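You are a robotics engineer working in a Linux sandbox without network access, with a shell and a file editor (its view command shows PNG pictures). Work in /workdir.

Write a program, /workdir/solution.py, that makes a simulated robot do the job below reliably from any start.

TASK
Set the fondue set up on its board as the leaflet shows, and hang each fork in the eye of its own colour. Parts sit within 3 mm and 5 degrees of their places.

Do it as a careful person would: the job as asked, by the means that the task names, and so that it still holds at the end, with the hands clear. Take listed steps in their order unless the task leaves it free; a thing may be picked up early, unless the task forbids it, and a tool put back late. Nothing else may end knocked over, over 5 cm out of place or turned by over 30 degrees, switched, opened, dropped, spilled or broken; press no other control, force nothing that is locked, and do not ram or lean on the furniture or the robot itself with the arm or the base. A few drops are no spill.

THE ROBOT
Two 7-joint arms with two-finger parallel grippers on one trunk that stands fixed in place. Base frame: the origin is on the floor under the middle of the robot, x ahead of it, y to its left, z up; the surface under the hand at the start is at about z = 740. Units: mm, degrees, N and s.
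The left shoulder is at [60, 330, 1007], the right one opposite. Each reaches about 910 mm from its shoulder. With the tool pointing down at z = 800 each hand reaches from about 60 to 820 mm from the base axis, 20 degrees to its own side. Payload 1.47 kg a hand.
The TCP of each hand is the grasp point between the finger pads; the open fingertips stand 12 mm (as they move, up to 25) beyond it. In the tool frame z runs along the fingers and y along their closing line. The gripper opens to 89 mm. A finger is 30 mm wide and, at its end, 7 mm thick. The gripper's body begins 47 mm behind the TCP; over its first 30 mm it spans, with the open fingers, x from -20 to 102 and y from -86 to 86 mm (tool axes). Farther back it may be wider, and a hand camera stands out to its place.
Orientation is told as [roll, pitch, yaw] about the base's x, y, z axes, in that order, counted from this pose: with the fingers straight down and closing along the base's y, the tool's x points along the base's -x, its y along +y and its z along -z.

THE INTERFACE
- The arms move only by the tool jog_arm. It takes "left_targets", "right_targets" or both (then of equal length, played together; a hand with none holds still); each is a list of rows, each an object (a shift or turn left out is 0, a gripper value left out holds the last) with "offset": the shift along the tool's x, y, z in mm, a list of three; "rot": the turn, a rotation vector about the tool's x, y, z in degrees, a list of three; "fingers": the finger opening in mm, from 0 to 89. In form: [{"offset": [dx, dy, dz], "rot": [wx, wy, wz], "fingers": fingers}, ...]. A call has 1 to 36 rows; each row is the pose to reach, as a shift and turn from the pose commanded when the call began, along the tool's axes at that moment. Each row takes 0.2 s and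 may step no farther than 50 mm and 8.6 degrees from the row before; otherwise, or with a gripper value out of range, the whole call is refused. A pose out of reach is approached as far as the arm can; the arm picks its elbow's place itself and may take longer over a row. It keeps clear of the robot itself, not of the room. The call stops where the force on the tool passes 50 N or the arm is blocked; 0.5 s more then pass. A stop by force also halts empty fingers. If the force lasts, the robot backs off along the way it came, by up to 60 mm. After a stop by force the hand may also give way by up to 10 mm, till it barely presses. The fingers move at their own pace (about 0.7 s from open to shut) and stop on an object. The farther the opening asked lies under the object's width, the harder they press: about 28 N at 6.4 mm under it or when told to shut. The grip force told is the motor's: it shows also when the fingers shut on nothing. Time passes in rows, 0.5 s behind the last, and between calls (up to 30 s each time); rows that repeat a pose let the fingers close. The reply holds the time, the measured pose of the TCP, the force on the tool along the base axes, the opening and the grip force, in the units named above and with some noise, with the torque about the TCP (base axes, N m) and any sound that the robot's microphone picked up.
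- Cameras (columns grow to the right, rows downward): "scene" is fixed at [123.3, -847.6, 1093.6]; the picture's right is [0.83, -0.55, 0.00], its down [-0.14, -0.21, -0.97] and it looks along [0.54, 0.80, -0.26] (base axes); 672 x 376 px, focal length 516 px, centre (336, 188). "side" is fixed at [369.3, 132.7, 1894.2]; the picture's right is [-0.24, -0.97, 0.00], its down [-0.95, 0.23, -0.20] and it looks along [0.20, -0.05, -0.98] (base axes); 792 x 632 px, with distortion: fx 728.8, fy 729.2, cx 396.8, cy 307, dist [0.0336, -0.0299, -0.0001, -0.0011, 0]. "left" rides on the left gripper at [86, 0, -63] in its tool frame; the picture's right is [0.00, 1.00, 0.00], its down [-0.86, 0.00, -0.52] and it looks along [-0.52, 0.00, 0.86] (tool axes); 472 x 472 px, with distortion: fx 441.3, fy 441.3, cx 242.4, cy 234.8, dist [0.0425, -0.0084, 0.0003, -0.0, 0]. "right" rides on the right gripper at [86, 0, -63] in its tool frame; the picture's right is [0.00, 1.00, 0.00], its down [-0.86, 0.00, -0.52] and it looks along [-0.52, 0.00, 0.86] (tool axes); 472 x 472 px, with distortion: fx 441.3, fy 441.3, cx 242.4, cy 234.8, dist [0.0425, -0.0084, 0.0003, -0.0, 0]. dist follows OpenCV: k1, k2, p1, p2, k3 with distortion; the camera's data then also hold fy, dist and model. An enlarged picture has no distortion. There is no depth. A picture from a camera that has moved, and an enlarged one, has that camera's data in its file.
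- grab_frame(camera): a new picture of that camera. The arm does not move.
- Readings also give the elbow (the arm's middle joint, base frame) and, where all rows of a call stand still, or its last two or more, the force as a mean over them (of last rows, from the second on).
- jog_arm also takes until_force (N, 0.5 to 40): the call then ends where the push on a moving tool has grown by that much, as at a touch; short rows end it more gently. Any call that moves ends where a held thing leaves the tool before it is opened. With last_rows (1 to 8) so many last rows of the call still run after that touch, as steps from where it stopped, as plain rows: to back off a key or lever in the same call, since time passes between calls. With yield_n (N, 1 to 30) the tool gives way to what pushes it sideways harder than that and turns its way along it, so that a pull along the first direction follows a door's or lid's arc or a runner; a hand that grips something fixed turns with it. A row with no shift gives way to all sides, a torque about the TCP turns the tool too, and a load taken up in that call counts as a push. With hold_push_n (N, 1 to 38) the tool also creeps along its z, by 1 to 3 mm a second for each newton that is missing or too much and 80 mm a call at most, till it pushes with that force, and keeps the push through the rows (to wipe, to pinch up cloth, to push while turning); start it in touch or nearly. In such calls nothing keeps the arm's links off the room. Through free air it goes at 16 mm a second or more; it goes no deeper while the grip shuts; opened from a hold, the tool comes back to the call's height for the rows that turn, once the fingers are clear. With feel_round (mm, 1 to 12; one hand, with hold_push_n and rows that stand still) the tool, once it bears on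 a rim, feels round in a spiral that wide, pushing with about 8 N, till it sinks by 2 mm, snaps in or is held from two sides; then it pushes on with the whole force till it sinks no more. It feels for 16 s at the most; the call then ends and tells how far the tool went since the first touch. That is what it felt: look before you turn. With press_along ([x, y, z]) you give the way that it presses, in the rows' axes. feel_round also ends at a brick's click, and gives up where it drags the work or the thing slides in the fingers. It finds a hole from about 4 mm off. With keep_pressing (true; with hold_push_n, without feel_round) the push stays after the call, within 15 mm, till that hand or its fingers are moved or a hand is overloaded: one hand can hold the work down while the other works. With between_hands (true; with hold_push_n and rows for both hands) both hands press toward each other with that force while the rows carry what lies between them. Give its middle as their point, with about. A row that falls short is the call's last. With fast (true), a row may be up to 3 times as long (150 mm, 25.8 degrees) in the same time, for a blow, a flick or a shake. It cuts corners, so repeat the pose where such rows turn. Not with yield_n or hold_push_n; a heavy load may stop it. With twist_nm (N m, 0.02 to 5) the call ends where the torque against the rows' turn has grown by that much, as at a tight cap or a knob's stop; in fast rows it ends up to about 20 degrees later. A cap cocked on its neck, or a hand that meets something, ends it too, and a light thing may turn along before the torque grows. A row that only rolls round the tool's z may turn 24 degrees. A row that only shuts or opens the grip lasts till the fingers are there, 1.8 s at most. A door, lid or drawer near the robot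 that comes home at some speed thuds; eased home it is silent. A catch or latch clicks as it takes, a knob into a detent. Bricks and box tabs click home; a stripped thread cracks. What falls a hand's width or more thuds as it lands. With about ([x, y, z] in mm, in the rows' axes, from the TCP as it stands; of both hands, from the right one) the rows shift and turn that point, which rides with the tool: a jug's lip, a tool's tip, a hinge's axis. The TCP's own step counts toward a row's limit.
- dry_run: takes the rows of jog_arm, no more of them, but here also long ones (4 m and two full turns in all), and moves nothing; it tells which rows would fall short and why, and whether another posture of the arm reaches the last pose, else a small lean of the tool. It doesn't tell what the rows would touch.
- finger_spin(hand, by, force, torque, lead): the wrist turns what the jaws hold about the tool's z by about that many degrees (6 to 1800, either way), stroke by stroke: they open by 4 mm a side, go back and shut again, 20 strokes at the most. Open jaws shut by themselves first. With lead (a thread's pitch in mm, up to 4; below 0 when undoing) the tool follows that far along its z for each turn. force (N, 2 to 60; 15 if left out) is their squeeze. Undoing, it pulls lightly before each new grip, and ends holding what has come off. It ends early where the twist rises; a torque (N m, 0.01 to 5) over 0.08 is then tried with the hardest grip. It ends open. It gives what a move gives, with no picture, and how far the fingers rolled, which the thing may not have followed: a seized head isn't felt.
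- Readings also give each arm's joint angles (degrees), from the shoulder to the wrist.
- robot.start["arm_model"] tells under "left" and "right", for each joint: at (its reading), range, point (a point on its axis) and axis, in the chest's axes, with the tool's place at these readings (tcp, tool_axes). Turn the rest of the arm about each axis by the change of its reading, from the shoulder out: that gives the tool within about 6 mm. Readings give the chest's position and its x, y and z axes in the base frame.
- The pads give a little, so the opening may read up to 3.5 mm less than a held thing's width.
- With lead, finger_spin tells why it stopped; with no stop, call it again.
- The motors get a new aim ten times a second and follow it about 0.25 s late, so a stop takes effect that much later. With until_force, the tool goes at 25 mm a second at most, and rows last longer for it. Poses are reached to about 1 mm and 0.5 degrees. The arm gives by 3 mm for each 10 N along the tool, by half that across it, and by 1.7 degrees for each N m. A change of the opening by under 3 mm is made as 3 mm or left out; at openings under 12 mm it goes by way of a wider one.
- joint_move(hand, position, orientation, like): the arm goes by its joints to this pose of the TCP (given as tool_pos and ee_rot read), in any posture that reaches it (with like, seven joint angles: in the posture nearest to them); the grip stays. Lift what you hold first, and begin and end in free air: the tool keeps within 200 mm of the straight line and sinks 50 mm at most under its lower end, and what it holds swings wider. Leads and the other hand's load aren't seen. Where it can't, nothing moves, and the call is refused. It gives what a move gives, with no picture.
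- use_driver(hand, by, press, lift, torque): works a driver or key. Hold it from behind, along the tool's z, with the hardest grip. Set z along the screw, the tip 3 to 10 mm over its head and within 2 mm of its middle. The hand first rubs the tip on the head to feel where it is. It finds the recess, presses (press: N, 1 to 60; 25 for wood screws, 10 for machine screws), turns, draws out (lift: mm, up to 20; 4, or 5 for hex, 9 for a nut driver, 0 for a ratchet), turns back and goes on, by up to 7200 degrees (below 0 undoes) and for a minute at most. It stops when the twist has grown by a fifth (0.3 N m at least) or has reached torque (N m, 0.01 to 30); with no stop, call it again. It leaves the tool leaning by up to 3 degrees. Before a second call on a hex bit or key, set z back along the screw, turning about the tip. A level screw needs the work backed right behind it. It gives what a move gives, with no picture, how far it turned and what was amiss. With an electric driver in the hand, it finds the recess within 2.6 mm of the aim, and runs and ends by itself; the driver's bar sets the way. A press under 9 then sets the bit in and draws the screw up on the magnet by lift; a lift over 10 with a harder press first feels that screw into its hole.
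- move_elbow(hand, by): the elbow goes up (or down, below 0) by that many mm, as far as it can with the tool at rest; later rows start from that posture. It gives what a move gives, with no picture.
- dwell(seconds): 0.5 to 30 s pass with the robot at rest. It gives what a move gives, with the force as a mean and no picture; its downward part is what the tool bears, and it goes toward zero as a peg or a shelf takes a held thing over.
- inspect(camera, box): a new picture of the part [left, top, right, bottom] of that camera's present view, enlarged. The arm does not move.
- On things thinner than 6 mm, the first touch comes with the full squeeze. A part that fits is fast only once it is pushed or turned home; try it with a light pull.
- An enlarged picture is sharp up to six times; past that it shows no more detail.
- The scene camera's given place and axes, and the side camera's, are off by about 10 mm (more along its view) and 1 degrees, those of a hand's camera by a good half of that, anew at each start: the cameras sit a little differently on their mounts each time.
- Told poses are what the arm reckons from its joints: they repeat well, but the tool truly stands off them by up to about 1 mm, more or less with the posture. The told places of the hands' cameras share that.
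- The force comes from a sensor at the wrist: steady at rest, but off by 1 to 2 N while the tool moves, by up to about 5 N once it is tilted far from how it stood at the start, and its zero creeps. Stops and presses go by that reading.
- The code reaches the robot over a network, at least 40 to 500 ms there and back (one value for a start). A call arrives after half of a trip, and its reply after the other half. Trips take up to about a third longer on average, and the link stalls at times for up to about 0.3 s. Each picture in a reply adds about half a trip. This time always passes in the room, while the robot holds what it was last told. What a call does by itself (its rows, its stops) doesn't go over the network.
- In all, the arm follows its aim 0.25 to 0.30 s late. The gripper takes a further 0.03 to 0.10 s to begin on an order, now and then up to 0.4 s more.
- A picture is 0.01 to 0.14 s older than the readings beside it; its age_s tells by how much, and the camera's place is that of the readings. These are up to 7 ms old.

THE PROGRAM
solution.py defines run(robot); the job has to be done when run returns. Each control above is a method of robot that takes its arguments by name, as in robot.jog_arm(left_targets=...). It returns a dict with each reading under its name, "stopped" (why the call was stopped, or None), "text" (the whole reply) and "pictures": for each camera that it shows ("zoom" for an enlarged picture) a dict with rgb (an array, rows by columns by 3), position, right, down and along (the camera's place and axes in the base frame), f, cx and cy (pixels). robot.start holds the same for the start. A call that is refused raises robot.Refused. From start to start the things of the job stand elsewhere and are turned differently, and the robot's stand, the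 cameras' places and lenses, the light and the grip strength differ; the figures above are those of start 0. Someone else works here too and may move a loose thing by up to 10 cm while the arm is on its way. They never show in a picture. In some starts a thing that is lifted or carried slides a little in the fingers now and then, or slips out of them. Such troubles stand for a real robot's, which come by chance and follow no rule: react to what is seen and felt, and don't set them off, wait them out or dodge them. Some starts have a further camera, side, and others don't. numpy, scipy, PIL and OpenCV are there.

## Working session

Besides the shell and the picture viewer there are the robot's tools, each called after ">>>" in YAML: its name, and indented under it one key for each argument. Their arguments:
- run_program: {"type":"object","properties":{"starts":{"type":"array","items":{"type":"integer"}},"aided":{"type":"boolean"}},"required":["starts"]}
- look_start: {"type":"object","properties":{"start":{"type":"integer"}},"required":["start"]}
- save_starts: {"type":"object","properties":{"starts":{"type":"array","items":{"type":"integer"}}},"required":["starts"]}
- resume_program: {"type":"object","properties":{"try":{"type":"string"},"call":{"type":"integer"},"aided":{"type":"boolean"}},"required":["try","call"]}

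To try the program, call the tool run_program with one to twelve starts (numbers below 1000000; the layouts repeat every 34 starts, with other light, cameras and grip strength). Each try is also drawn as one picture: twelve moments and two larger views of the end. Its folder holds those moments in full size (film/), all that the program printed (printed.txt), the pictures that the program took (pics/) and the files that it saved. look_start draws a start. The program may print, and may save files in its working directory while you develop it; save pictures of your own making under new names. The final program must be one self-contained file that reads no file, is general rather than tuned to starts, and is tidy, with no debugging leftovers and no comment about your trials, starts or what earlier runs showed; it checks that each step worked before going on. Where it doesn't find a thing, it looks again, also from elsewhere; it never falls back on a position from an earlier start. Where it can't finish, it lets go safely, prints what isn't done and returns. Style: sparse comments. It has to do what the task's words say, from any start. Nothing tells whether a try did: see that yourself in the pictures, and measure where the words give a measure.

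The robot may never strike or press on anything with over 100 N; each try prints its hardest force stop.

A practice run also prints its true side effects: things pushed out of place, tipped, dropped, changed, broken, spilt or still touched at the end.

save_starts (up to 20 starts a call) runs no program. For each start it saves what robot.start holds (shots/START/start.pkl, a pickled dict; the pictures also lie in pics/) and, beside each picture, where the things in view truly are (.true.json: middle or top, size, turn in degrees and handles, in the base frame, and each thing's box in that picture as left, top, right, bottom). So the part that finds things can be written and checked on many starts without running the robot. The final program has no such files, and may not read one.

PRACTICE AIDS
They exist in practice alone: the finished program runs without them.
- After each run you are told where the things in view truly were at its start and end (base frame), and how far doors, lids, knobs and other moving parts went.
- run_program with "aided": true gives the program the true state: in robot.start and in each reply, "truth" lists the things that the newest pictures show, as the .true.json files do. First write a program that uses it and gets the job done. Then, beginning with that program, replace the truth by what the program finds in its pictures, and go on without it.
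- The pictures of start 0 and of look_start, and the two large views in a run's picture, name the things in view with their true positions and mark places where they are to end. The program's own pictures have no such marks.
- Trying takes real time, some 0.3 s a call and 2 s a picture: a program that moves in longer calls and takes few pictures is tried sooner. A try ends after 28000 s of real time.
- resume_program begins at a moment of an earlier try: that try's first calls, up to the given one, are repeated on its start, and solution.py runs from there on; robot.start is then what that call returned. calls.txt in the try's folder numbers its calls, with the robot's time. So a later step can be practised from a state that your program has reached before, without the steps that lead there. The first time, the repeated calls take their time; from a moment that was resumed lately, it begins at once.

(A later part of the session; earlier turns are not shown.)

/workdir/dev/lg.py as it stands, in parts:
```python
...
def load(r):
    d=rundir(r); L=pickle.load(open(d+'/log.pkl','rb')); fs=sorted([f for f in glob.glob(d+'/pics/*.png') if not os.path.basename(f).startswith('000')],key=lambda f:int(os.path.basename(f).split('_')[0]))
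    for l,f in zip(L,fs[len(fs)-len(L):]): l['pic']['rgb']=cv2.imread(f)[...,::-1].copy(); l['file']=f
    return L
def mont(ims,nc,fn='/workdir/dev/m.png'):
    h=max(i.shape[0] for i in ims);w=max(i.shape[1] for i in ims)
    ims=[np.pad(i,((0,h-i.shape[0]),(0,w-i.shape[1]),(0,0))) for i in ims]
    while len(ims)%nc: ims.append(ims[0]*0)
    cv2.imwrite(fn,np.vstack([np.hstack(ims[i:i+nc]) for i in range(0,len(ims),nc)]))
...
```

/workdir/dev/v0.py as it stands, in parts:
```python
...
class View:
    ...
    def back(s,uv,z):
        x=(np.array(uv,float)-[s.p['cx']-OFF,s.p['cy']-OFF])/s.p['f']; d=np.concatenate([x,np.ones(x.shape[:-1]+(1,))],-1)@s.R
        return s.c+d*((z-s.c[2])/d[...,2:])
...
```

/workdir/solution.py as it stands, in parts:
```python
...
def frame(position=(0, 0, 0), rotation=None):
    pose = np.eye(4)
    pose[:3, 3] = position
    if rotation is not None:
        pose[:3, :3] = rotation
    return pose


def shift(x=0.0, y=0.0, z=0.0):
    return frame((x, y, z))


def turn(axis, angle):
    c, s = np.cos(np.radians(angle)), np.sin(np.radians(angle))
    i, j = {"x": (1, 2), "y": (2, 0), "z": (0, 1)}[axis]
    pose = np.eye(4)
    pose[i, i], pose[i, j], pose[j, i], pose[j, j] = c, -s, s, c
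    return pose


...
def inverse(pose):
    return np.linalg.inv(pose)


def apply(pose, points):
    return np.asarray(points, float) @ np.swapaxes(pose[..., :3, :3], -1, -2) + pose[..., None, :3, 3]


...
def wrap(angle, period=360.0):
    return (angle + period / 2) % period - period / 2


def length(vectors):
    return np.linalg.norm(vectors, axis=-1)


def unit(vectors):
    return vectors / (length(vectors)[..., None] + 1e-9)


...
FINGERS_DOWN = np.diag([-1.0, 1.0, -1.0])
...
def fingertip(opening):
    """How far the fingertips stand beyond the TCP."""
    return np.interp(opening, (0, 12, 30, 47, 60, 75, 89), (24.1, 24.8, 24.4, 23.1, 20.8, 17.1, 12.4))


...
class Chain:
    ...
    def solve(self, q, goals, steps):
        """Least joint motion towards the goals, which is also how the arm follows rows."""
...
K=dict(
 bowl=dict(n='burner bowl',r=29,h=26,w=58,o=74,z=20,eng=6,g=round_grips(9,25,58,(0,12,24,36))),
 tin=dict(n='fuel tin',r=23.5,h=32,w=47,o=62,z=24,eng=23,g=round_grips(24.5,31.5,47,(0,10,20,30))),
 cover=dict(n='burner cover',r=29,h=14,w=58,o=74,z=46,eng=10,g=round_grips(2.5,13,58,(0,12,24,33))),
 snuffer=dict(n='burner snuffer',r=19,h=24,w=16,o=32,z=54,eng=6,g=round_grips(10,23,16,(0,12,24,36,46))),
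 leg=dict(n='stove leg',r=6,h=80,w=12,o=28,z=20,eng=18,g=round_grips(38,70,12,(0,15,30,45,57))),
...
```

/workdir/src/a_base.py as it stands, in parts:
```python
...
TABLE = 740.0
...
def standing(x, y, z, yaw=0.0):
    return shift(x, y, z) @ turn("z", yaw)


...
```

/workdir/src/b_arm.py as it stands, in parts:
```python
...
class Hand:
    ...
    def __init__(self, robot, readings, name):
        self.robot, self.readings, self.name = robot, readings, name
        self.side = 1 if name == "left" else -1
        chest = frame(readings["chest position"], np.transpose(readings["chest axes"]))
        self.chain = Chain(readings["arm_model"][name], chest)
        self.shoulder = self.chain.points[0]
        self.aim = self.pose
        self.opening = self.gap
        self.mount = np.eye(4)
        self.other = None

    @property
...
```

View /workdir/dev/m.png

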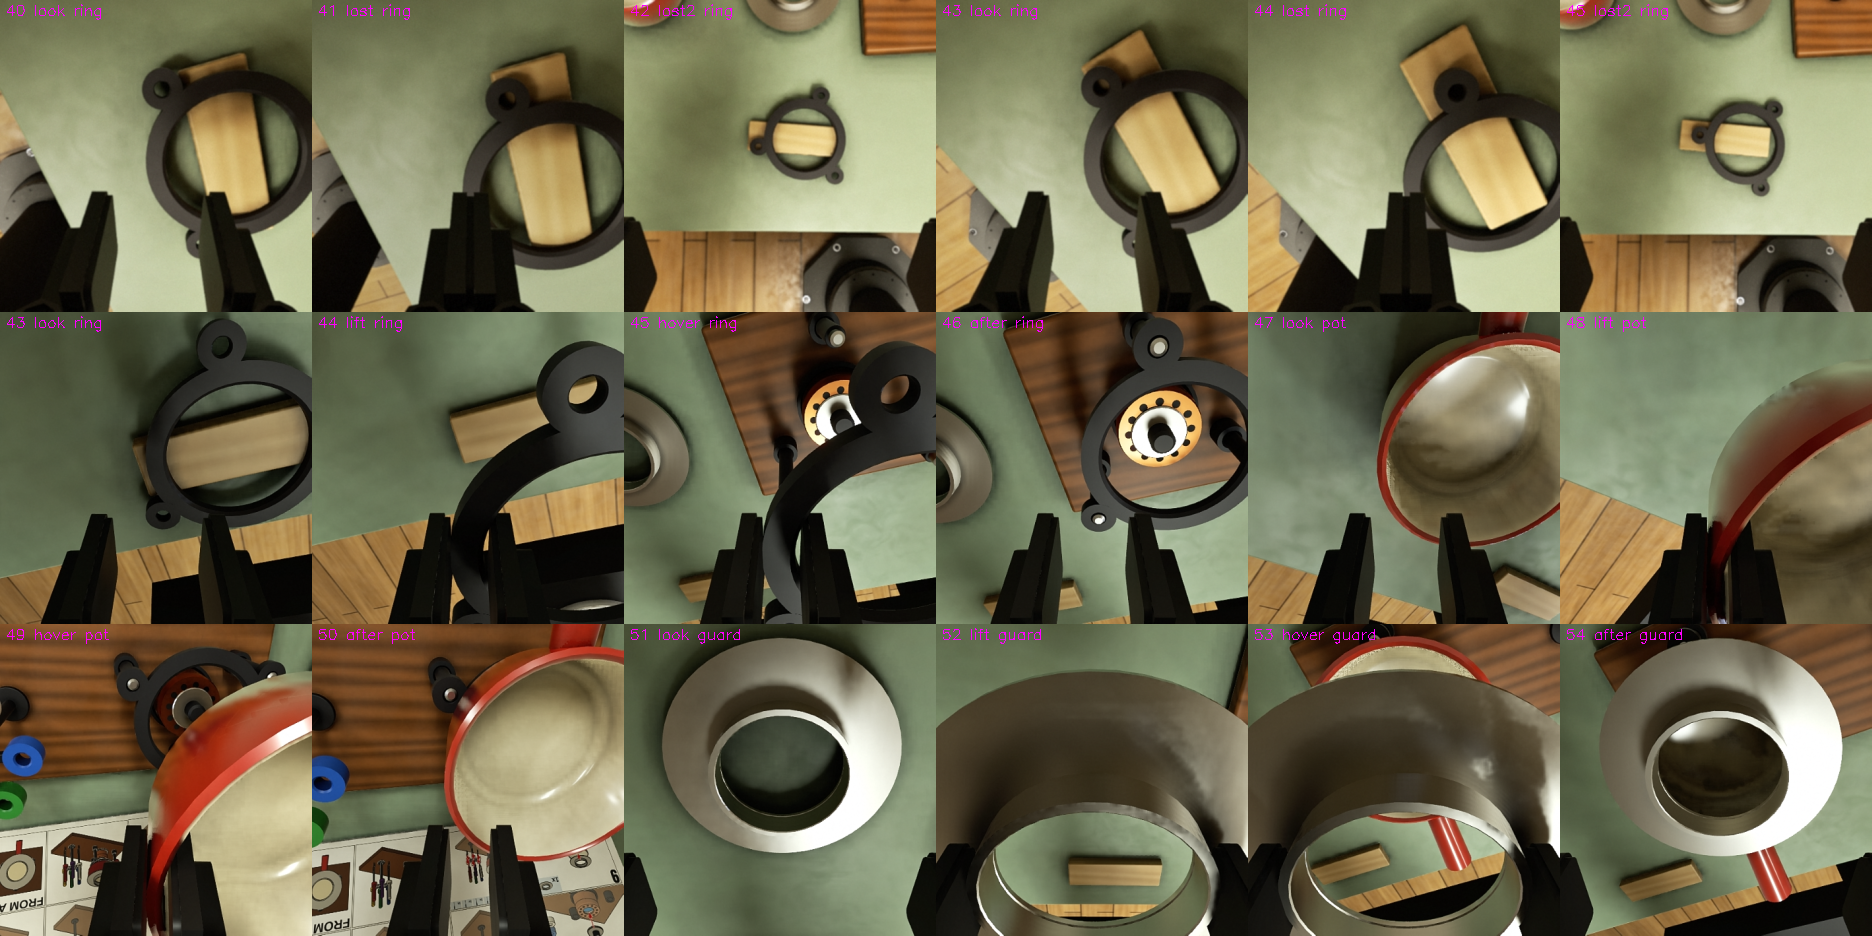

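```bash
cd /workdir; sed -n 200,216p runs/011_start22/calls.txt | cut -c1-200; python - <<'E'
import sys; sys.path[:0]=['dev','.']
from lg import *
from solution import *
for s in (2,3,4,6,8,22):
    L=load(f'runs/011_start{s}'); out=[]
    for l in L:
        if 'held' not in l['extra'] or 'sightz' in l['tag']: continue
        n=l['tag'].split()[1].rstrip('012'); h=l['hand']; r=l['read']
        T=frame(r[h+'_tool_pos'],Rotation.from_euler('xyz',r[h+'_ee_rot'],degrees=True).as_matrix()@FINGERS_DOWN)@l['extra']['held']
        name=K[n]['n'] if n in K else n+' fondue fork'; c=[t for t in l['truth'] if t['name']==name]
        if not c or n in('ring','pot'): continue
        mid=apply(T,[(0,0,K[n]['h']/2 if n in K else 0)])[0]; t=min(c,key=lambda t:length(t['centre']-mid)); d=t['centre']-mid
        if length(d)>1.7 or t['tilt']>1: out.append((l['tag'],d.round(1).tolist(),t['tilt']))
    print(s,out)
E
grep -h -E "  (in|down) " runs/011_start[2468]/out.txt runs/011_start22/out.txt | awk '{print}' | cut -c1-60 | grep -v "in False" | paste - - - | head -40
```

```text
200 324.3 s jog_arm
201 324.5 s grab_frame
202 326.0 s jog_arm
203 328.7 s jog_arm
204 330.0 s jog_arm
205 333.0 s jog_arm
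206 333.2 s grab_frame
207 338.5 s jog_arm
208 340.7 s jog_arm
209 340.9 s grab_frame
210 342.8 s jog_arm
211 347.7 s jog_arm
212 349.6 s jog_arm
213 351.4 s jog_arm
214 351.6 s grab_frame
215 352.9 s jog_arm
216 355.9 s joint_move
2 []
3 [('sight white', [1.1, 0.1, 1.4], 0)]
4 [('hover green', [-1.0, 0.2, -1.4], 0), ('sight yellow', [-0.1, 0.3, -1.7], 0), ('hover yellow', [-0.5, 0.7, -1.6], 0), ('sight white', [-0.6, 0.3, -2.6], 0), ('hover white', [-0.3, 0.4, -2.2], 0), ('sight red', [-0.6, 0.6, -1.5], 0)]
6 [('lift snuffer', [0.7, 0.1, 0.8], 2), ('hover snuffer', [0.9, 0.1, 0.3], 2), ('sight green', [-0.5, 2.0, -1.7], 0), ('hover green', [0.1, 0.8, -1.8], 0), ('hover yellow', [0.1, 0.9, -1.7], 0)]
8 [('sight white', [1.5, 0.3, -1.1], 0)]
22 []
  down False [ 0.4 -0.2 -0.1] [-0.5 -0.1  4.5]	  down False [ 1.1 -0.1 -0.2] [-0.6  0.1  4.6]	  down False [ 1.3 -0.5 -0.2] [-0.5  0.1  4.9]
  down False [ 0.1  0.7 -0.4] [-0.6  0.9  3.7]	  down False [ 0.2  0.1 -0.2] [-2.5  0.4  4.7]	  down True [ 0.3 -0.2 15.7] [-1.3  0.2  0.4]
  down False [ 0.9  0.  -0.1] [-3.6 -0.2  6.3]	  down False [ 0.9 -0.4 -0.1] [0.1 0.  3.2]	  down False [-0.4 -0.1 -4. ] [-0.4 -0.2 -4.1]
  down False [ 0.5  0.  -0.6] [-0.1 -0.2  3.2]	  down True [ 0.2  0.3 -0.2]	  down True [ 0.1  0.6 -0.2]
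  down True [ 0.3 -0.1  0.2]	  down True [ 0.5 -0.2  0.8]	  down True [-0.3 -0.1 -0.1]
  down False [ 0.4 -0.6 -0.2] [-0.9  0.4  4.8]	  down False [ 1.7 -0.7 -0.1] [-1.9  0.9  6.6]	  down True [ 0.6 -0.6 -0.1] [0.  0.4 0.5]
  down False [ 0.6  0.7 -0.4] [-0.8 -1.1  4.7]	  down True [ 0.5 -0.2 -0.1] [0.  0.2 0.7]	  down True [ 0.3 -0.3 15.7] [-0.5 -0.2  0.5]
  down True [ 0.2 -0.8 15. ] [ 0.1 -0.5 -1.1]	  down False [ 0.4 -0.  -0.2] [-0.4  0.2  4. ]	  down False [ 0.9 -0.1 -0.7] [-0.2  0.6  2.7]
  down False [ 0.5 -0.6 -0.7] [-0.6  0.5  4.5]	  down True [ 0.4 -0.   1.1]	  down True [-0.7  0.7  0.3]
  down True [-0.2  0.9  1.2]	  down True [ 0.2 -0.5  2.2]	  down True [ 0.3 -0.1  1.8]
  down True [-0.3 -0.   1.2]	  down False [ 0.5  0.3 -0.2] [-1.8  2.4  5. ]	  down False [ 0.7 -0.4 -0.3] [-0.2  0.5  4.6]
  down False [ 0.4 -0.7 -0.2] [-1.4  0.6  6. ]	  down False [0.  0.5 0. ] [-1.7 -0.6  4.3]	  down False [0.5 0.8 0.3] [-2.3 -0.7  4.1]
  down False [0.7 0.1 0.1] [-3.1 -2.2  5. ]	  down False [0.3 0.6 0.2] [-1.5 -0.2  4.6]	  down False [ 1.2 -0.1  0.2] [-1.1  1.1  4.2]
  down True [0.5 0.3 2.4] [ 0.3  1.6 -1.3]	  down False [ 0.9 -0.1 -0.7] [-0.5  1.4  4. ]	  down True [-0.2  0.2  0.9]
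  down True [0.2 0.3 1.5]	  down True [ 0.4 -0.1  0.7]	  down True [ 0.2 -0.3 -0.2]
  down True [-0.1 -0.3  0.9]	  down True [-0.5 -0.1  0.1]	  down False [ 1.  -0.7 -0. ] [-1.5  1.6  5.4]
  down False [ 0.7 -0.3  0. ] [-0.1  0.7  5.3]	  down False [ 0.8 -0.4 -0.2] [-1.6  0.9  4.5]	  down False [ 0.9  0.4 -0.3] [ 0.8 -0.1  4.1]
  down False [ 0.6 -0.   0.3] [-2.6 -0.9  6.2]	  down True [ 0.4 -0.4  0.1] [-0.3  0.2  0.7]	  down True [0.5 0.3 0.1] [-0.2  0.6  0.3]
  down False [ 1.  -0.6  0.4] [-0.7  1.2  3.4]	  down False [ 1.2 -0.5  0.6] [-0.7  1.   2. ]	  down False [ 0.1 -0.3 -0.3] [0.2 0.8 3.1]
  down True [-0.1  0.1 -0.2]	  down True [ 0.2 -0.   0. ]	  down True [ 0.4 -0.  -0.1]
  down True [ 0.3 -0.6 -0.9]	  down True [0.4 0.1 0.6]	  down True [-0.2 -0.2 -0.3]
  down True [-1.  -0.2  2.3] [-0.8 -0.1  0.8]	  down False [ 1.1 -0.7 -0.2] [-1.4  0.5  3.3]	  down False [ 0.4 -0.8  0. ] [-2.   0.1  4.8]
  down False [ 1.1  0.1 -0.3] [-0.4 -0.5  4.3]	  down False [ 0.3 -0.2 -0.1] [-2.5 -1.7  4.9]	  down False [ 0.2 -0.3 -0.3] [-2.3 -1.2  5.4]
  down False [ 0.9  0.7 -0.1] [-2.2 -1.4  4.6]	  down False [ 0.4 -0.1 -4. ] [-0.3 -0.4 -5.1]	  down True [-1.  -1.3  9. ] [-1.8 -1.   1.2]
  down True [-0.2  0.4  0. ]	  down True [0.4 0.1 0.5]	  down True [-0.2  0.   0.4]
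  down True [-0.1  0.5  0.6]	  down True [-0.1  0.3 -0.1]	  down True [0.2 0.3 0.3]
```

```bash
cd /workdir; cat > src/c_vision.py <<'E'

# ---------------------------------------------------------------- vision

CAMERA = shift(86, 0, -63) @ turn("y", -31.11) @ turn("z", 90)


def ramp(values, zero, one):
    return np.clip((values - zero) / (one - zero), 0, 1)


def sample(image, pixels, mode=cv2.INTER_LINEAR):
    flat = np.float32(pixels).reshape(-1, 2)
    padded = np.resize(flat, (-(-len(flat) // 512) * 512 or 512, 2)).reshape(-1, 512, 2)
    values = cv2.remap(image, padded, None, mode, borderMode=cv2.BORDER_REPLICATE)
    return values.reshape(-1, *image.shape[2:])[:len(flat)].reshape(*pixels.shape[:-1], *image.shape[2:])


def circle(radius, z, count, x=0.0, y=0.0):
    angles = 2 * np.pi * (np.arange(count) + 0.5) / count
    return np.c_[x + radius * np.cos(angles), y + radius * np.sin(angles), np.full(count, z)]


def segment(a, b, count):
    return np.array(a) + np.subtract(b, a) * ((np.arange(count) + 0.5) / count)[:, None]


@dataclass
class Shape:
    """What a thing looks like, in its own frame."""

    rims: list = field(default_factory=list)  # (radius, z, x, y) of circles about z
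    lines: list = field(default_factory=list)  # (from, to)
    tubes: list = field(default_factory=list)  # (inner, outer, low, high, x, y) of solids that hide things
    walls: list = field(default_factory=list)  # (radius, low, high, x, y) of round walls seen in profile
    paint: list = field(default_factory=list)  # (colour, points)
    reach: float = 0.0  # how far out the features lie that show its turn; 0 if it is round
    period: float = 360.0

    def hides(self, points, eye):
        hidden = np.zeros(len(points), bool)
        rays = eye - points
        rise = np.where(np.abs(rays[:, 2]) < 1e-6, 1e-6, rays[:, 2])
        for inner, outer, low, high, *middle in self.tubes:
            ends = np.clip((np.array([[low + 0.3], [high - 0.3]]) - points[:, 2]) / rise, 0, 1)
            near, far = ends.min(0), ends.max(0)
            start, step = points[:, :2] - (middle or (0, 0)), rays[:, :2]
            closest = np.clip(-(start * step).sum(1) / ((step ** 2).sum(1) + 1e-9), near, far)
            radii = [length(start + step * share[:, None]) for share in (closest, near, far)]
            hidden |= (far > near) & (radii[0] < outer - 0.15) & (np.maximum(radii[1], radii[2]) > inner + 0.15)
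        return hidden

    def outline(self, eye, spacing):
        """Points on the edges that are seen from the eye, and the edges' directions there."""
        lines, points, tangents = list(self.lines), [], []
        for radius, z, *middle in self.rims:
            count = int(np.clip(2 * np.pi * radius / spacing, 12, 120))
            points.append(circle(radius, z, count, *middle))
            tangents.append(np.cross((0, 0, 1), circle(1, 0, count)))
        for radius, low, high, *middle in self.walls:
            towards = eye[:2] - (middle or (0, 0))
            if length(towards) > radius * 1.2:
                for side in (1, -1):
                    angle = np.arctan2(towards[1], towards[0]) + side * np.arccos(radius / length(towards))
                    x, y = np.add(middle or (0, 0), (radius * np.cos(angle), radius * np.sin(angle)))
                    lines.append(((x, y, low), (x, y, high)))
        for a, b in lines:
            way = np.subtract(b, a)
            seen = length(np.cross(way, unit(eye - a)))
            points.append(segment(a, b, int(np.clip(seen / spacing, 1, 30))))
            tangents.append(np.tile(unit(way), (len(points[-1]), 1)))
        points, tangents = np.vstack(points), np.vstack(tangents)
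        visible = ~self.hides(points, eye)
        return points[visible], tangents[visible]


class View:
    """One picture of a hand's camera."""

    def __init__(self, picture, hand):
        axes = Rotation.from_matrix(np.transpose([picture[key] for key in ("right", "down", "along")]))
        self.hand, self.gap = hand, hand.gap
        self.tool = frame(hand.pose[:3, 3], axes.as_matrix() @ CAMERA[:3, :3].T)
        self.focus, self.centre = picture["f"], np.float32([picture["cx"], picture["cy"]]) - 0.5
        self.distortion = picture.get("dist", (0, 0))[:2]
        self.rgb = np.float32(picture["rgb"]) / 255
        self.size = np.float32(self.rgb.shape[1::-1])
        self.lab = cv2.GaussianBlur(cv2.cvtColor(self.rgb, cv2.COLOR_RGB2Lab), (0, 0), 0.8)
        self.maps = {}

    @property
    def camera(self):
        return self.tool @ CAMERA @ self.hand.mount

    def pixels(self, points):
        """Pixels of points in the camera's frame."""
        flat = points[..., :2] / np.maximum(points[..., 2:], 1)
        square = np.minimum(flat[..., :1] ** 2 + flat[..., 1:] ** 2, 1)
        return flat * (self.focus * (1 + square * (self.distortion[0] + self.distortion[1] * square))) + self.centre

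    def project(self, points):
        return self.pixels(apply(inverse(self.camera), points))

    def ground(self, pixels, z):
        rays = np.c_[(pixels - self.centre) / self.focus, np.ones(len(pixels))] @ self.camera[:3, :3].T
        return self.camera[:3, 3] + rays * (z - self.camera[2, 3]) / np.minimum(rays[:, 2:], -0.4)

    def grain(self, pose):
        """Millimetres to a pixel at this pose."""
        return length(pose[:3, 3] - self.camera[:3, 3]) / self.focus

    @cached_property
    def finger_depth(self):
        mount = CAMERA @ self.hand.mount
        grid = np.stack(np.meshgrid(*[np.arange(0, n, 2.0) for n in self.size]), -1)
        rays = np.dstack([(grid - self.centre) / self.focus, np.ones(grid.shape[:2])]) @ mount[:3, :3].T
        tip, half, depth = fingertip(self.gap), self.gap / 2, np.full(grid.shape[:2], 1e4, np.float32)
        for side, (thick, end) in itertools.product((1, -1), ((9, tip + 1), (15, tip - 12), (30, tip - 36))):
            corners = np.array([(-16, side * (half - 0.3), -50), (16.5, side * (half + thick), end)])
            hits = (corners[:, None, None] - mount[:3, 3]) / (rays + 1e-9)
            enter, leave = hits.min(0).max(-1), hits.max(0).min(-1)
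            depth = np.where((enter < leave) & (enter < depth), np.float32(enter), depth)
        return cv2.erode(depth, np.ones((3, 3)))

    def shows(self, points, pixels):
        inside = (np.minimum(pixels, self.size - 1 - pixels).min(-1) > 3) & (points[..., 2] > 20)
        return inside & (points[..., 2] < sample(self.finger_depth, pixels / 2, cv2.INTER_NEAREST) + 1)

    @cached_property
    def colours(self):
        rgb = cv2.GaussianBlur(self.rgb, (0, 0), 1) * self.hand.balance
        hue, purity, value = cv2.split(cv2.cvtColor(rgb, cv2.COLOR_RGB2HSV))
        value = value / np.percentile(value[:len(value) * 3 // 5], 60)

        def tint(middle, width, least):
            near = ramp(np.abs(wrap(hue - middle)), 1.4 * width, 0.8 * width)
            return near * ramp(purity, least - 0.12, least + 0.05) * ramp(value, 0.15, 0.3)

        maps = {"red": tint(0, 13, 0.5), "yellow": tint(47, 10, 0.58), "green": tint(118, 24, 0.42),
                "blue": tint(216, 24, 0.3), "purple": tint(290, 35, 0.28), "wood": tint(28, 20, 0.33),
                "white": ramp(purity, 0.32, 0.2) * ramp(value, 0.95, 1.15), "dark": ramp(value, 0.62, 0.42),
                "table": tint(100, 34, 0.16) * ramp(purity, 0.55, 0.42)}
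        maps["white"] *= 1 - maps["table"]
        maps["thing"], maps["light"] = 1 - maps["table"], 1 - maps["dark"]
        return {name: np.float32(values) for name, values in maps.items()}

    def edge_field(self, blur):
        """Edge directions as doubled angles, weighed by contrast."""
        if blur not in self.maps:
            if blur:
                self.maps[blur] = cv2.GaussianBlur(self.edge_field(0), (0, 0), blur) * float(np.hypot(1, blur / 1.8))
            else:
                gx, gy = (cv2.Sobel(self.lab, -1, i, 1 - i, scale=1 / 8) for i in (1, 0))
                power = (gx * gx + gy * gy).sum(-1, keepdims=True) + 2.0 ** 2
                self.maps[0] = np.dstack([(gx * gx - gy * gy).sum(-1), 2 * (gx * gy).sum(-1)]) / power
        return self.maps[blur]

    def outline(self, shape, pose, others=(), spacing=4.0):
        """The shape's edge points that this picture shows, in the shape's frame."""
        eye = self.camera[None, :3, 3]
        points, tangents = shape.outline(apply(inverse(pose), eye)[0], spacing * self.grain(pose))
        seen = apply(inverse(self.camera) @ pose, points)
        keep = self.shows(seen, self.pixels(seen))
        for other, place in others:
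            keep &= ~other.hides(apply(inverse(place) @ pose, points), apply(inverse(place), eye)[0])
        return points[keep], tangents[keep], keep.mean()

    def normals(self, relative, points, tangents):
        seen = apply(relative, points)
        pixels = self.pixels(seen)
        along = unit(self.pixels(seen + 0.2 * tangents @ np.swapaxes(relative[..., :3, :3], -1, -2)) - pixels)
        return seen, pixels, along[..., ::-1] * np.float32((-1, 1))

    def edge_score(self, poses, points, tangents, step=0.0):
        """For each pose: how well the points lie on edges of their own direction, within about the step."""
        if not len(points):
            return np.zeros(len(poses))
        seen, pixels, normal = self.normals(np.float32(inverse(self.camera) @ poses), points, tangents)
        values = sample(self.edge_field(round(0.5 * step / self.grain(poses[len(poses) // 2]))), pixels)
        x, y = normal[..., 0], normal[..., 1]
        shown = self.shows(seen, pixels)
        agree = np.minimum(values[..., 0] * (x * x - y * y) + values[..., 1] * 2 * x * y, 1)
        return (agree * shown).sum(-1) / np.maximum(shown.sum(-1), 0.7 * len(points))

    def paint_scores(self, poses, shape):
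        """For each pose and patch of paint: how many of its points have the colour, and how many are shown."""
        relative, hits, counts = np.float32(inverse(self.camera) @ poses), [], []
        for colour, points in shape.paint:
            seen = apply(relative, points)
            pixels = self.pixels(seen)
            shown = self.shows(seen, pixels)
            hits.append((sample(self.colours[colour], pixels) * shown).mean(-1))
            counts.append(shown.mean(-1))
        return np.array(hits), np.array(counts)

    def edge_points(self, relative, points, tangents, window):
        """Where the nearest strong edges cross the points' normals: pixels, normals and weights."""
        _, pixels, normal = self.normals(relative, points, tangents)
        steps = np.arange(-window - 1, window + 1.01, 0.5)
        profiles = sample(self.lab, pixels[:, None] + normal[:, None] * steps[:, None], cv2.INTER_CUBIC)
        slope, steps = length(profiles[:, 2:] - profiles[:, :-2]), steps[2:-2]
        before, here, after = slope[:, :-2], slope[:, 1:-1], slope[:, 2:]
        merit = np.sqrt(here) * ((here >= after) & (here > before)) * np.exp(-(steps / window) ** 2 * 1.5)
        pick = np.arange(len(points)), merit.argmax(1)
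        bend = np.minimum(before[pick] - 2 * here[pick] + after[pick], -1e-6)
        moves = steps[pick[1]] + np.clip(0.25 * (before[pick] - after[pick]) / bend, -0.5, 0.5)
        return pixels + normal * moves[:, None], normal, (merit[pick] > 0) * ramp(here[pick], 1, 6)


def paint_score(views, poses, shape):
    hits, counts = np.sum([view.paint_scores(poses, shape) for view in views], 0)
    return (hits / np.maximum(counts, 0.6)).mean(0)


def adjust(views, shape, arrange, spread, others=(), windows=(4, 2.5, 1.5)):
    """Fits numbers to the edges. arrange(numbers) gives the shape's pose and a correction of the camera."""
    numbers, spread = np.zeros(len(spread)), np.maximum(spread, 1e-4)
    for window in windows:
        pose, correction = arrange(numbers)
        matches = []
        for view in views:
            points, tangents, _ = view.outline(shape, pose, others)
            if len(points):
                relative = inverse(view.camera @ correction) @ pose
                matches.append((view, points, *view.edge_points(relative, points, tangents, window)))
        if not matches:
            break

        def misses(trial):
            pose, correction = arrange(trial)
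            return np.concatenate([((view.pixels(apply(inverse(view.camera @ correction) @ pose, points)) - goal)
                                    * normal).sum(1) for view, points, goal, normal, _ in matches])

        weights = np.concatenate([match[-1] for match in matches])
        for _ in range(4):
            miss = misses(numbers)
            slopes = np.transpose([misses(numbers + 0.01 * axis) - miss for axis in np.eye(len(spread))]) / 0.01
            trust = 0.2 * weights / (1 + (miss / (0.3 * window)) ** 2)
            normal_matrix = slopes.T @ (slopes * trust[:, None]) + np.diag(spread ** -2.0)
            numbers = numbers - np.linalg.solve(normal_matrix, slopes.T @ (trust * miss) + numbers / spread ** 2)
    return numbers


@dataclass
class Sighting:
    pose: np.ndarray
    edges: float
    paint: float
    share: float

    @property
    def quality(self):
        return (self.edges + self.paint) / 2 * min(1, 0.4 + self.share)


def swings(pivot, pose, sixes):
    """The pose moved by each of the sixes, in the pivot's frame."""
    moves = np.tile(np.eye(4), (len(sixes), 1, 1))
    moves[:, :3, :3], moves[:, :3, 3] = Rotation.from_rotvec(sixes[:, 3:], degrees=True).as_matrix(), sixes[:, :3]
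    return pivot @ moves @ inverse(pivot) @ pose


def judge(view, shape, pose, others=()):
    points, tangents, share = view.outline(shape, pose, others)
    edges = view.edge_score(pose[None], points, tangents)[0]
    return Sighting(pose, edges, paint_score([view], pose[None], shape)[0] if shape.paint else edges, share)


def track(view, shape, pose, span, spread, pivot=None, others=(), lever=None):
    """The best pose within the span of the given one, fitted as freely as the spread allows."""
    pivot = shift(*pose[:3, 3]) if pivot is None else pivot
    span = np.array(span, float)
    scale = np.r_[1, 1, 1, np.full(3, np.radians(1) * (lever or shape.reach or 1))]
    step = max(1.2 * view.grain(pose), (np.prod((2 * span * scale)[span > 0]) / 2500) ** (1 / max(1, (span > 0).sum())))
    while span.any():
        points, tangents, _ = view.outline(shape, pose, others)
        thin = max(1, len(points) // 90)
        counts = np.ceil(span * scale / step).astype(int)
        sixes = np.array(list(itertools.product(*[np.linspace(-s, s, 2 * n + 1) for s, n in zip(span, counts)])))
        poses = swings(pivot, pose, sixes)
        scores = view.edge_score(poses, points[::thin], tangents[::thin], step)
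        if shape.paint:
            scores = scores + 0.5 * paint_score([view], poses, shape)
        pose = poses[(scores - 0.03 * length(sixes / np.maximum(span, 1e-6))).argmax()]
        span, step = (span > 0) * 1.5 * step / scale * (step > 2.5 * view.grain(pose)), step / 3
    numbers = adjust([view], shape, lambda six: (swings(pivot, pose, six[None])[0], np.eye(4)), spread, others)
    return judge(view, shape, swings(pivot, pose, numbers[None])[0], others)


def level_freedom(shape, distance, angle, rise=0.0):
    return np.array([distance, distance, rise, 0, 0, angle if shape.reach else 0])


def search(view, shape, rest, count=3, around=None, others=()):
    """Sightings of the shape anywhere in the picture, lying as the pose rest does at the origin."""
    corners = view.ground(np.array([(0, 0), (0, 1), (1, 0), (1, 1)]) * view.size, rest[2, 3])[:, :2]
    low, high = corners.min(0), corners.max(0)
    if around is not None:
        low, high = np.maximum(low, around[0][:2, 3] - around[1]), np.minimum(high, around[0][:2, 3] + around[1])
    if (high <= low).any():
        return []
    step = max(2.5, np.sqrt(np.prod(high - low)) / 150)
    grid = np.stack(np.meshgrid(*[np.arange(a, b, step) for a, b in zip(low, high)], indexing="ij"), -1)
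    places = np.tile(rest, grid.shape[:2] + (1, 1))
    places[..., :2, 3] = grid
    key, yaws = shape.key or shape, np.arange(0, shape.period, 12) if shape.reach else [0]
    scores = np.zeros(grid.shape[:2])
    live = view.colours[key.paint[0][0]]
    return []
E
python - <<'E'
import sys; sys.path[:0]=['/workdir/dev','/workdir']
from lg import *
L=load('/workdir/runs/011_start4')
for l in L:
    if 'sightz' in l['tag'] or 'sight ' in l['tag']: print({k:v for k,v in l['pic'].items() if k!='rgb'}, l['read']['right_ee_rot'])
    if 'sightz' in l['tag']: break
from solution import *
print(shift(86,0,-63)@turn('y',-31.11)@turn('z',90))
E
```

```text
{'position': array([ 495.5,  -91. , 1204.3]), 'right': array([ 0.7051, -0.7091,  0.001 ]), 'down': array([-0.6208, -0.6179, -0.4826]), 'along': array([ 0.3428,  0.3396, -0.8759]), 'f': 441.3, 'cx': 242.4, 'cy': 234.8, 'fy': 441.3, 'dist': array([ 0.0425, -0.0084,  0.0003, -0.    ,  0.    ]), 'model': 'radial', 'age_s': 0.047} [0.2, 60.0, -135.0]
{'position': array([ 495.6,  -91. , 1204.3]), 'right': array([ 0.7049, -0.7093,  0.0012]), 'down': array([-0.6209, -0.6178, -0.4824]), 'along': array([ 0.3428,  0.3393, -0.876 ]), 'f': 1229.9, 'cx': 225.9, 'cy': -181.5, 'age_s': 0.027} [0.2, 60.0, -135.0]
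[[  0.    -0.86  -0.52  86.  ]
 [  1.     0.     0.     0.  ]
 [  0.    -0.52   0.86 -63.  ]
 [  0.     0.     0.     1.  ]]
```

```bash
cd /workdir; python - <<'E'
s=open('src/c_vision.py').read()
i=s.index('def search(')
s=s[:i]+'''def search(view, shape, rest, count=3, others=()):
    """Sightings of the shape anywhere in the picture; rest is how it would lie at x = y = 0."""
    height = apply(rest, shape.paint[0][1])[:, 2].mean()
    corners = view.ground(np.array([(0, 0), (0, 1), (1, 0), (1, 1)]) * view.size, height)[:, :2]
    low, high = corners.min(0), corners.max(0)
    step = max(2.0, np.sqrt(np.prod(high - low)) / 170)
    grid = np.stack(np.meshgrid(*[np.arange(a, b, step) for a, b in zip(low, high)]), -1).reshape(-1, 2)
    poses = np.tile(rest, (len(grid), 1, 1))
    poses[:, :2, 3] += grid
    poses = poses[view.paint_scores(poses, shape.paint[:1])[0][0] > 0.3]
    if not len(poses):
        return []
    if shape.reach:
        turns = np.array([turn("z", yaw) @ rest for yaw in np.arange(0, shape.period, 12)])
        poses = np.repeat(poses[:, None], len(turns), 1)
        poses[..., :3, :3] = turns[:, :3, :3]
        poses = poses.reshape(-1, 4, 4)
    scores = np.concatenate([paint_score([view], poses[i:i + 8000], shape) for i in range(0, len(poses), 8000)])
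    best = np.argsort(-scores)[:4000]
    points, tangents = shape.outline(apply(inverse(rest), [(0, 0, TABLE + 2000)])[0], 3.0)
    thin = max(1, len(points) // 60)
    poses = poses[best]
    scores = scores[best] + 0.7 * view.edge_score(poses, points[::thin], tangents[::thin], step)
    sightings = []
    while len(sightings) < count and scores.max() > 0.5:
        pose = poses[scores.argmax()]
        sightings.append(track(view, shape, pose, level(shape, 6, 8), level(shape, 5, 5), others=others))
        alike = np.abs(poses[:, :3, :3] - pose[:3, :3]).max((1, 2)) < 0.7
        scores[(length(poses[:, :2, 3] - pose[:2, 3]) < 18) & alike] = 0
    return sightings

'''
s=s.replace("def level_freedom(","def level(")
s=s.replace("def paint_scores(self, poses, shape):","def paint_scores(self, poses, paint):").replace("for colour, points in shape.paint:","for colour, points in paint:").replace("view.paint_scores(poses, shape) for","view.paint_scores(poses, shape.paint) for")
s=s.replace('''        maps["thing"], maps["light"] = 1 - maps["table"], 1 - maps["dark"]
''','''        maps.update({f"not {name}": 1 - values for name, values in maps.items()})
''')
s=s.replace("seen = apply(relative, points)\n            pixels = self.pixels(seen)\n            shown","seen = np.float32(apply(relative, points))\n            pixels = self.pixels(seen)\n            shown")
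s=s.replace("# (colour, points)","# (colour, points); the first patch is centred, and leads a search")
open('src/c_vision.py','w').write(s)
s=open('src/b_arm.py').read()
s=s.replace("        self.mount = np.eye(4)\n","        self.mount = np.eye(4)\n        self.balance = np.ones(3, np.float32)\n")
open('src/b_arm.py','w').write(s)
E
cat > src/d_shapes.py <<'E'

# ---------------------------------------------------------------- the set

def spot(angle, radius, x=0.0):
    return x + radius * np.cos(np.radians(angle)), radius * np.sin(np.radians(angle))


def discs(z, *radii, count=8, at=(0, 0)):
    return np.vstack([circle(radius, z, count, *at) for radius in radii])


def polygon(corners):
    return list(zip(corners, np.roll(corners, 1, 0)))


# The board's frame lies on the table under the fork tree; x points away from the stove, y to the back.
STOVE_X = -162.0
SOCKETS = [spot(angle, 62, STOVE_X) for angle in (90, 210, 330)]
EYES = {colour: spot(60 * i, 36) for i, colour in enumerate(("red", "yellow", "green", "blue", "white", "purple"))}
EYE_TOP = 145.0
LUGS = [spot(angle, 62) for angle in (90, 210, 330)]

BOARD = Shape(
    rims=[(34.3, 25, STOVE_X, 0), (30, 26, STOVE_X, 0)]
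    + [(radius, 38, *at) for at in SOCKETS for radius in (11, 7.3)]
    + [(radius, EYE_TOP, *at) for at in EYES.values() for radius in (11.1, 5.2)],
    lines=polygon([(55, 85, 19), (55, -85, 19), (-255, -85, 19), (-255, 85, 19)]),
    tubes=[(0, 11, 20, 38, *at) for at in SOCKETS] + [(0, 11, 131, EYE_TOP, *at) for at in EYES.values()]
    + [(0, 26, 133, 143), (0, 6, 20, 133)],
    paint=[("dark", discs(EYE_TOP, 6, count=5))]
    + [(colour, discs(EYE_TOP, 8, count=5, at=at)) for colour, at in EYES.items()],
    reach=60)
BOWL = Shape(
    rims=[(29, 25.5), (25.7, 26), (29, 1)], tubes=[(25, 29, 0, 26), (0, 29, 0, 3)], walls=[(29, 1, 25)],
    paint=[("not table", discs(24, 6, 24)), ("wood", discs(24, 8, 20)), ("table", discs(8, 38, count=12))])
TIN = Shape(
    rims=[(23.5, 31.7), (20.5, 32), (23.5, 0.5)], tubes=[(0, 23.5, 0, 32)], walls=[(23.5, 1, 31)],
    paint=[("not table", discs(31, 6, 18)), ("blue", discs(28, 4, 12)), ("table", discs(10, 34, count=12))])
COVER = Shape(
    rims=[(28.2, 14), (13.7, 14), (29, 0.5)], tubes=[(13, 29, 0, 14)], walls=[(29, 1, 13)],
    paint=[("not table", discs(14, 17, 26)), ("wood", discs(14, 16.5, 26)), ("not wood", discs(7, 4)),
           ("table", discs(5, 37, count=12))])
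SNUFFER = Shape(
    rims=[(19, 8), (6.3, 24)], tubes=[(0, 19, 5, 8), (0, 8, 8, 23)], walls=[(8, 9, 22)],
    paint=[("dark", discs(20, 2, 6)), ("not table", discs(8, 14)), ("table", discs(3, 27, count=12))])
LEG = Shape(
    rims=[(2.7, 80), (6, 69.5)], tubes=[(0, 6, 0, 69.5), (0, 4, 70, 78)], walls=[(6, 24, 69), (4, 70, 78)],
    paint=[("dark", discs(45, 4.5)), ("not dark", discs(80, 1, count=4)), ("not dark", discs(45, 13, count=12)),
           ("wood", discs(25, 15, count=12))])
RING = Shape(
    rims=[(54, 8), (43.5, 8)] + [(radius, 8, *at) for at in LUGS for radius in (11.5, 4.9)],
    tubes=[(43.6, 53.9, 0, 8.7)] + [(5, 11.4, 0, 8.7, *at) for at in LUGS],
    paint=[("dark", discs(8, 48, count=16)), ("dark", np.vstack([discs(8, 8, count=5, at=at) for at in LUGS])),
           ("not dark", discs(6, 30, 64, count=12))],
    reach=62, period=120)
POT = Shape(
    rims=[(66, 68), (62, 69)], tubes=[(62, 65, 50, 68)],
    lines=[((70, side * 10, 58), (124, side * 11.5, 58)) for side in (1, -1)],
    paint=[("red", discs(68, 64.5, count=16)), ("red", segment((75, 0, 62), (120, 0, 62), 6)),
           ("not red", discs(60, 45, count=12))],
    reach=100)
GUARD = Shape(
    rims=[(68, 11.5), (39.5, 26), (36, 26)], tubes=[(36, 39.5, 10, 26)],
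    paint=[("not table", discs(12, 46, 62)), ("not wood", discs(12, 54, count=12)), ("table", discs(2, 78, count=12))])


def fork_shape(colour):
    """Origin in the middle of the handle, z towards the handle's end, the tines side by side along y."""
    def octagon(width, z):
        return circle(width / 2 / np.cos(np.pi / 8), z, 8)

    head = [(0, y, z) for y, z in ((3.3, -129), (3, -150))]
    return Shape(
        lines=polygon(octagon(11, 35)) + polygon(octagon(13, 34)) + polygon(octagon(13, -34))
        + list(zip(octagon(13, 34), octagon(13, -34))) + [head, np.multiply(head, (1, -1, 1))],
        tubes=[(0, 6.6, -34, 34.3)], walls=[(1.8, -124, -35)],
        paint=[(colour, segment((0, 0, -7), (0, 0, 7), 3)), (colour, segment((0, 0, -34), (0, 0, 34), 6)),
               (f"not {colour}", np.vstack([segment((0, y, -36), (0, y, 36), 4) for y in (14, -14)]))],
        reach=70)


LEAFLET_LEAN = np.tan(np.radians(30))
LEAFLET = Shape(paint=[
    ("table", segment((-14, -200, 0), (-14, 200, 0), 16)),
    ("white", segment((5, -205, 7), (5, 205, 7), 16)),
    ("white", np.vstack([segment((0, y, 0), (100 * LEAFLET_LEAN, y, 100), 5) for y in (204, -204)])),
    ("table", np.vstack([segment((-10, y, 0), (30, y, 0), 4) for y in (235, -235)]))])

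E
cat > dev/vt.py <<'E'
import sys,time; sys.path[:0]=['/workdir/dev']
from lg import *
exec(''.join(open('/workdir/src/'+f).read() for f in ('a_base.py','b_arm.py','c_vision.py','d_shapes.py')))
np.set_printoptions(precision=2,suppress=True,linewidth=190)
class FH:
    def __init__(s,n): s.name=n; s.mount=np.eye(4); s.balance=np.ones(3,np.float32)
def views(run):
    L=load(run); H={n:FH(n) for n in('left','right')}; V=[]
    for l in L:
        h=H[l['hand']]; r=l['read']; h.gap=r[h.name+'_finger_gap']; h.pose=frame(r[h.name+'_tool_pos'])
        v=View(l['pic'],h); v.tag=l['tag']; v.l=l; V.append(v)
    return V,H
FORK={c:fork_shape(c) for c in EYES}
SH={'fondue board':BOARD,'burner bowl':BOWL,'fuel tin':TIN,'burner cover':COVER,'burner snuffer':SNUFFER,'stove leg':LEG,'stove ring':RING,'fondue pot':POT,'splash guard':GUARD,**{c+' fondue fork':FORK[c] for c in EYES}}
NM=dict(bowl='burner bowl',tin='fuel tin',cover='burner cover',snuffer='burner snuffer',leg='stove leg',ring='stove ring',pot='fondue pot',guard='splash guard',**{c:c+' fondue fork' for c in EYES})
LIE=turn('y',-90); OLDFORK=shift(-57.5)@LIE
def tpose(t):
    c=np.array(t['centre']); z=t['foot_top_z'][0]; n=t['name']
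    if n=='stove ring': return standing(c[0],c[1],c[2]-4,t['yaw'])@shift(0,-9.7)
    if n=='fondue pot': return standing(c[0],c[1],z,t['yaw']-90)@shift(-30)
    if 'fork' in n: return standing(*c,t['yaw']+90)@OLDFORK
    if 'board' in n: return standing(c[0],c[1],z,t['yaw'])@shift(100)
    return standing(c[0],c[1],z,0)
def draw(v,shape,pose,sc=1,im=None,col=(255,0,255),others=(),gamma=1):
    if im is None: im=cv2.resize((v.rgb[...,::-1]**gamma*255).astype(np.uint8),None,fx=sc,fy=sc,interpolation=cv2.INTER_CUBIC)
    P=v.outline(shape,pose,others,6)[0]
    for u in (v.project(apply(pose,P))+.5)*sc-.5:
        cv2.circle(im,(int(u[0]*16),int(u[1]*16)),10,col,-1,cv2.LINE_AA,4)
    return im
RUNS=['runs/011_start%d'%i for i in (2,3,4,6,8,22)]+['runs/009_start30']
E
cat > dev/v1.py <<'E'
from vt import *
ims=[]
PAL=dict(table=(90,140,90),wood=(40,90,150),red=(0,0,255),yellow=(0,255,255),green=(0,255,0),blue=(255,80,0),purple=(255,0,200),white=(255,255,255),dark=(120,0,0))
for r in RUNS:
    V,H=views(r); S=[v for v in V if v.tag=='survey']
    for v in (S[0],S[3],S[4],S[7]):
        im=np.zeros((472,472,3))
        for k,c in PAL.items(): m=v.colours[k][...,None]; im=im*(1-m)+m*c
        im[cv2.resize(v.finger_depth,(472,472))<1000]*=.3
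        ims+=[cv2.resize(x.astype(np.uint8),(236,236),interpolation=cv2.INTER_AREA) for x in (v.rgb[...,::-1]*255,im)]
mont(ims,8)
E
python dev/v1.py
```

```text
(no output)
```

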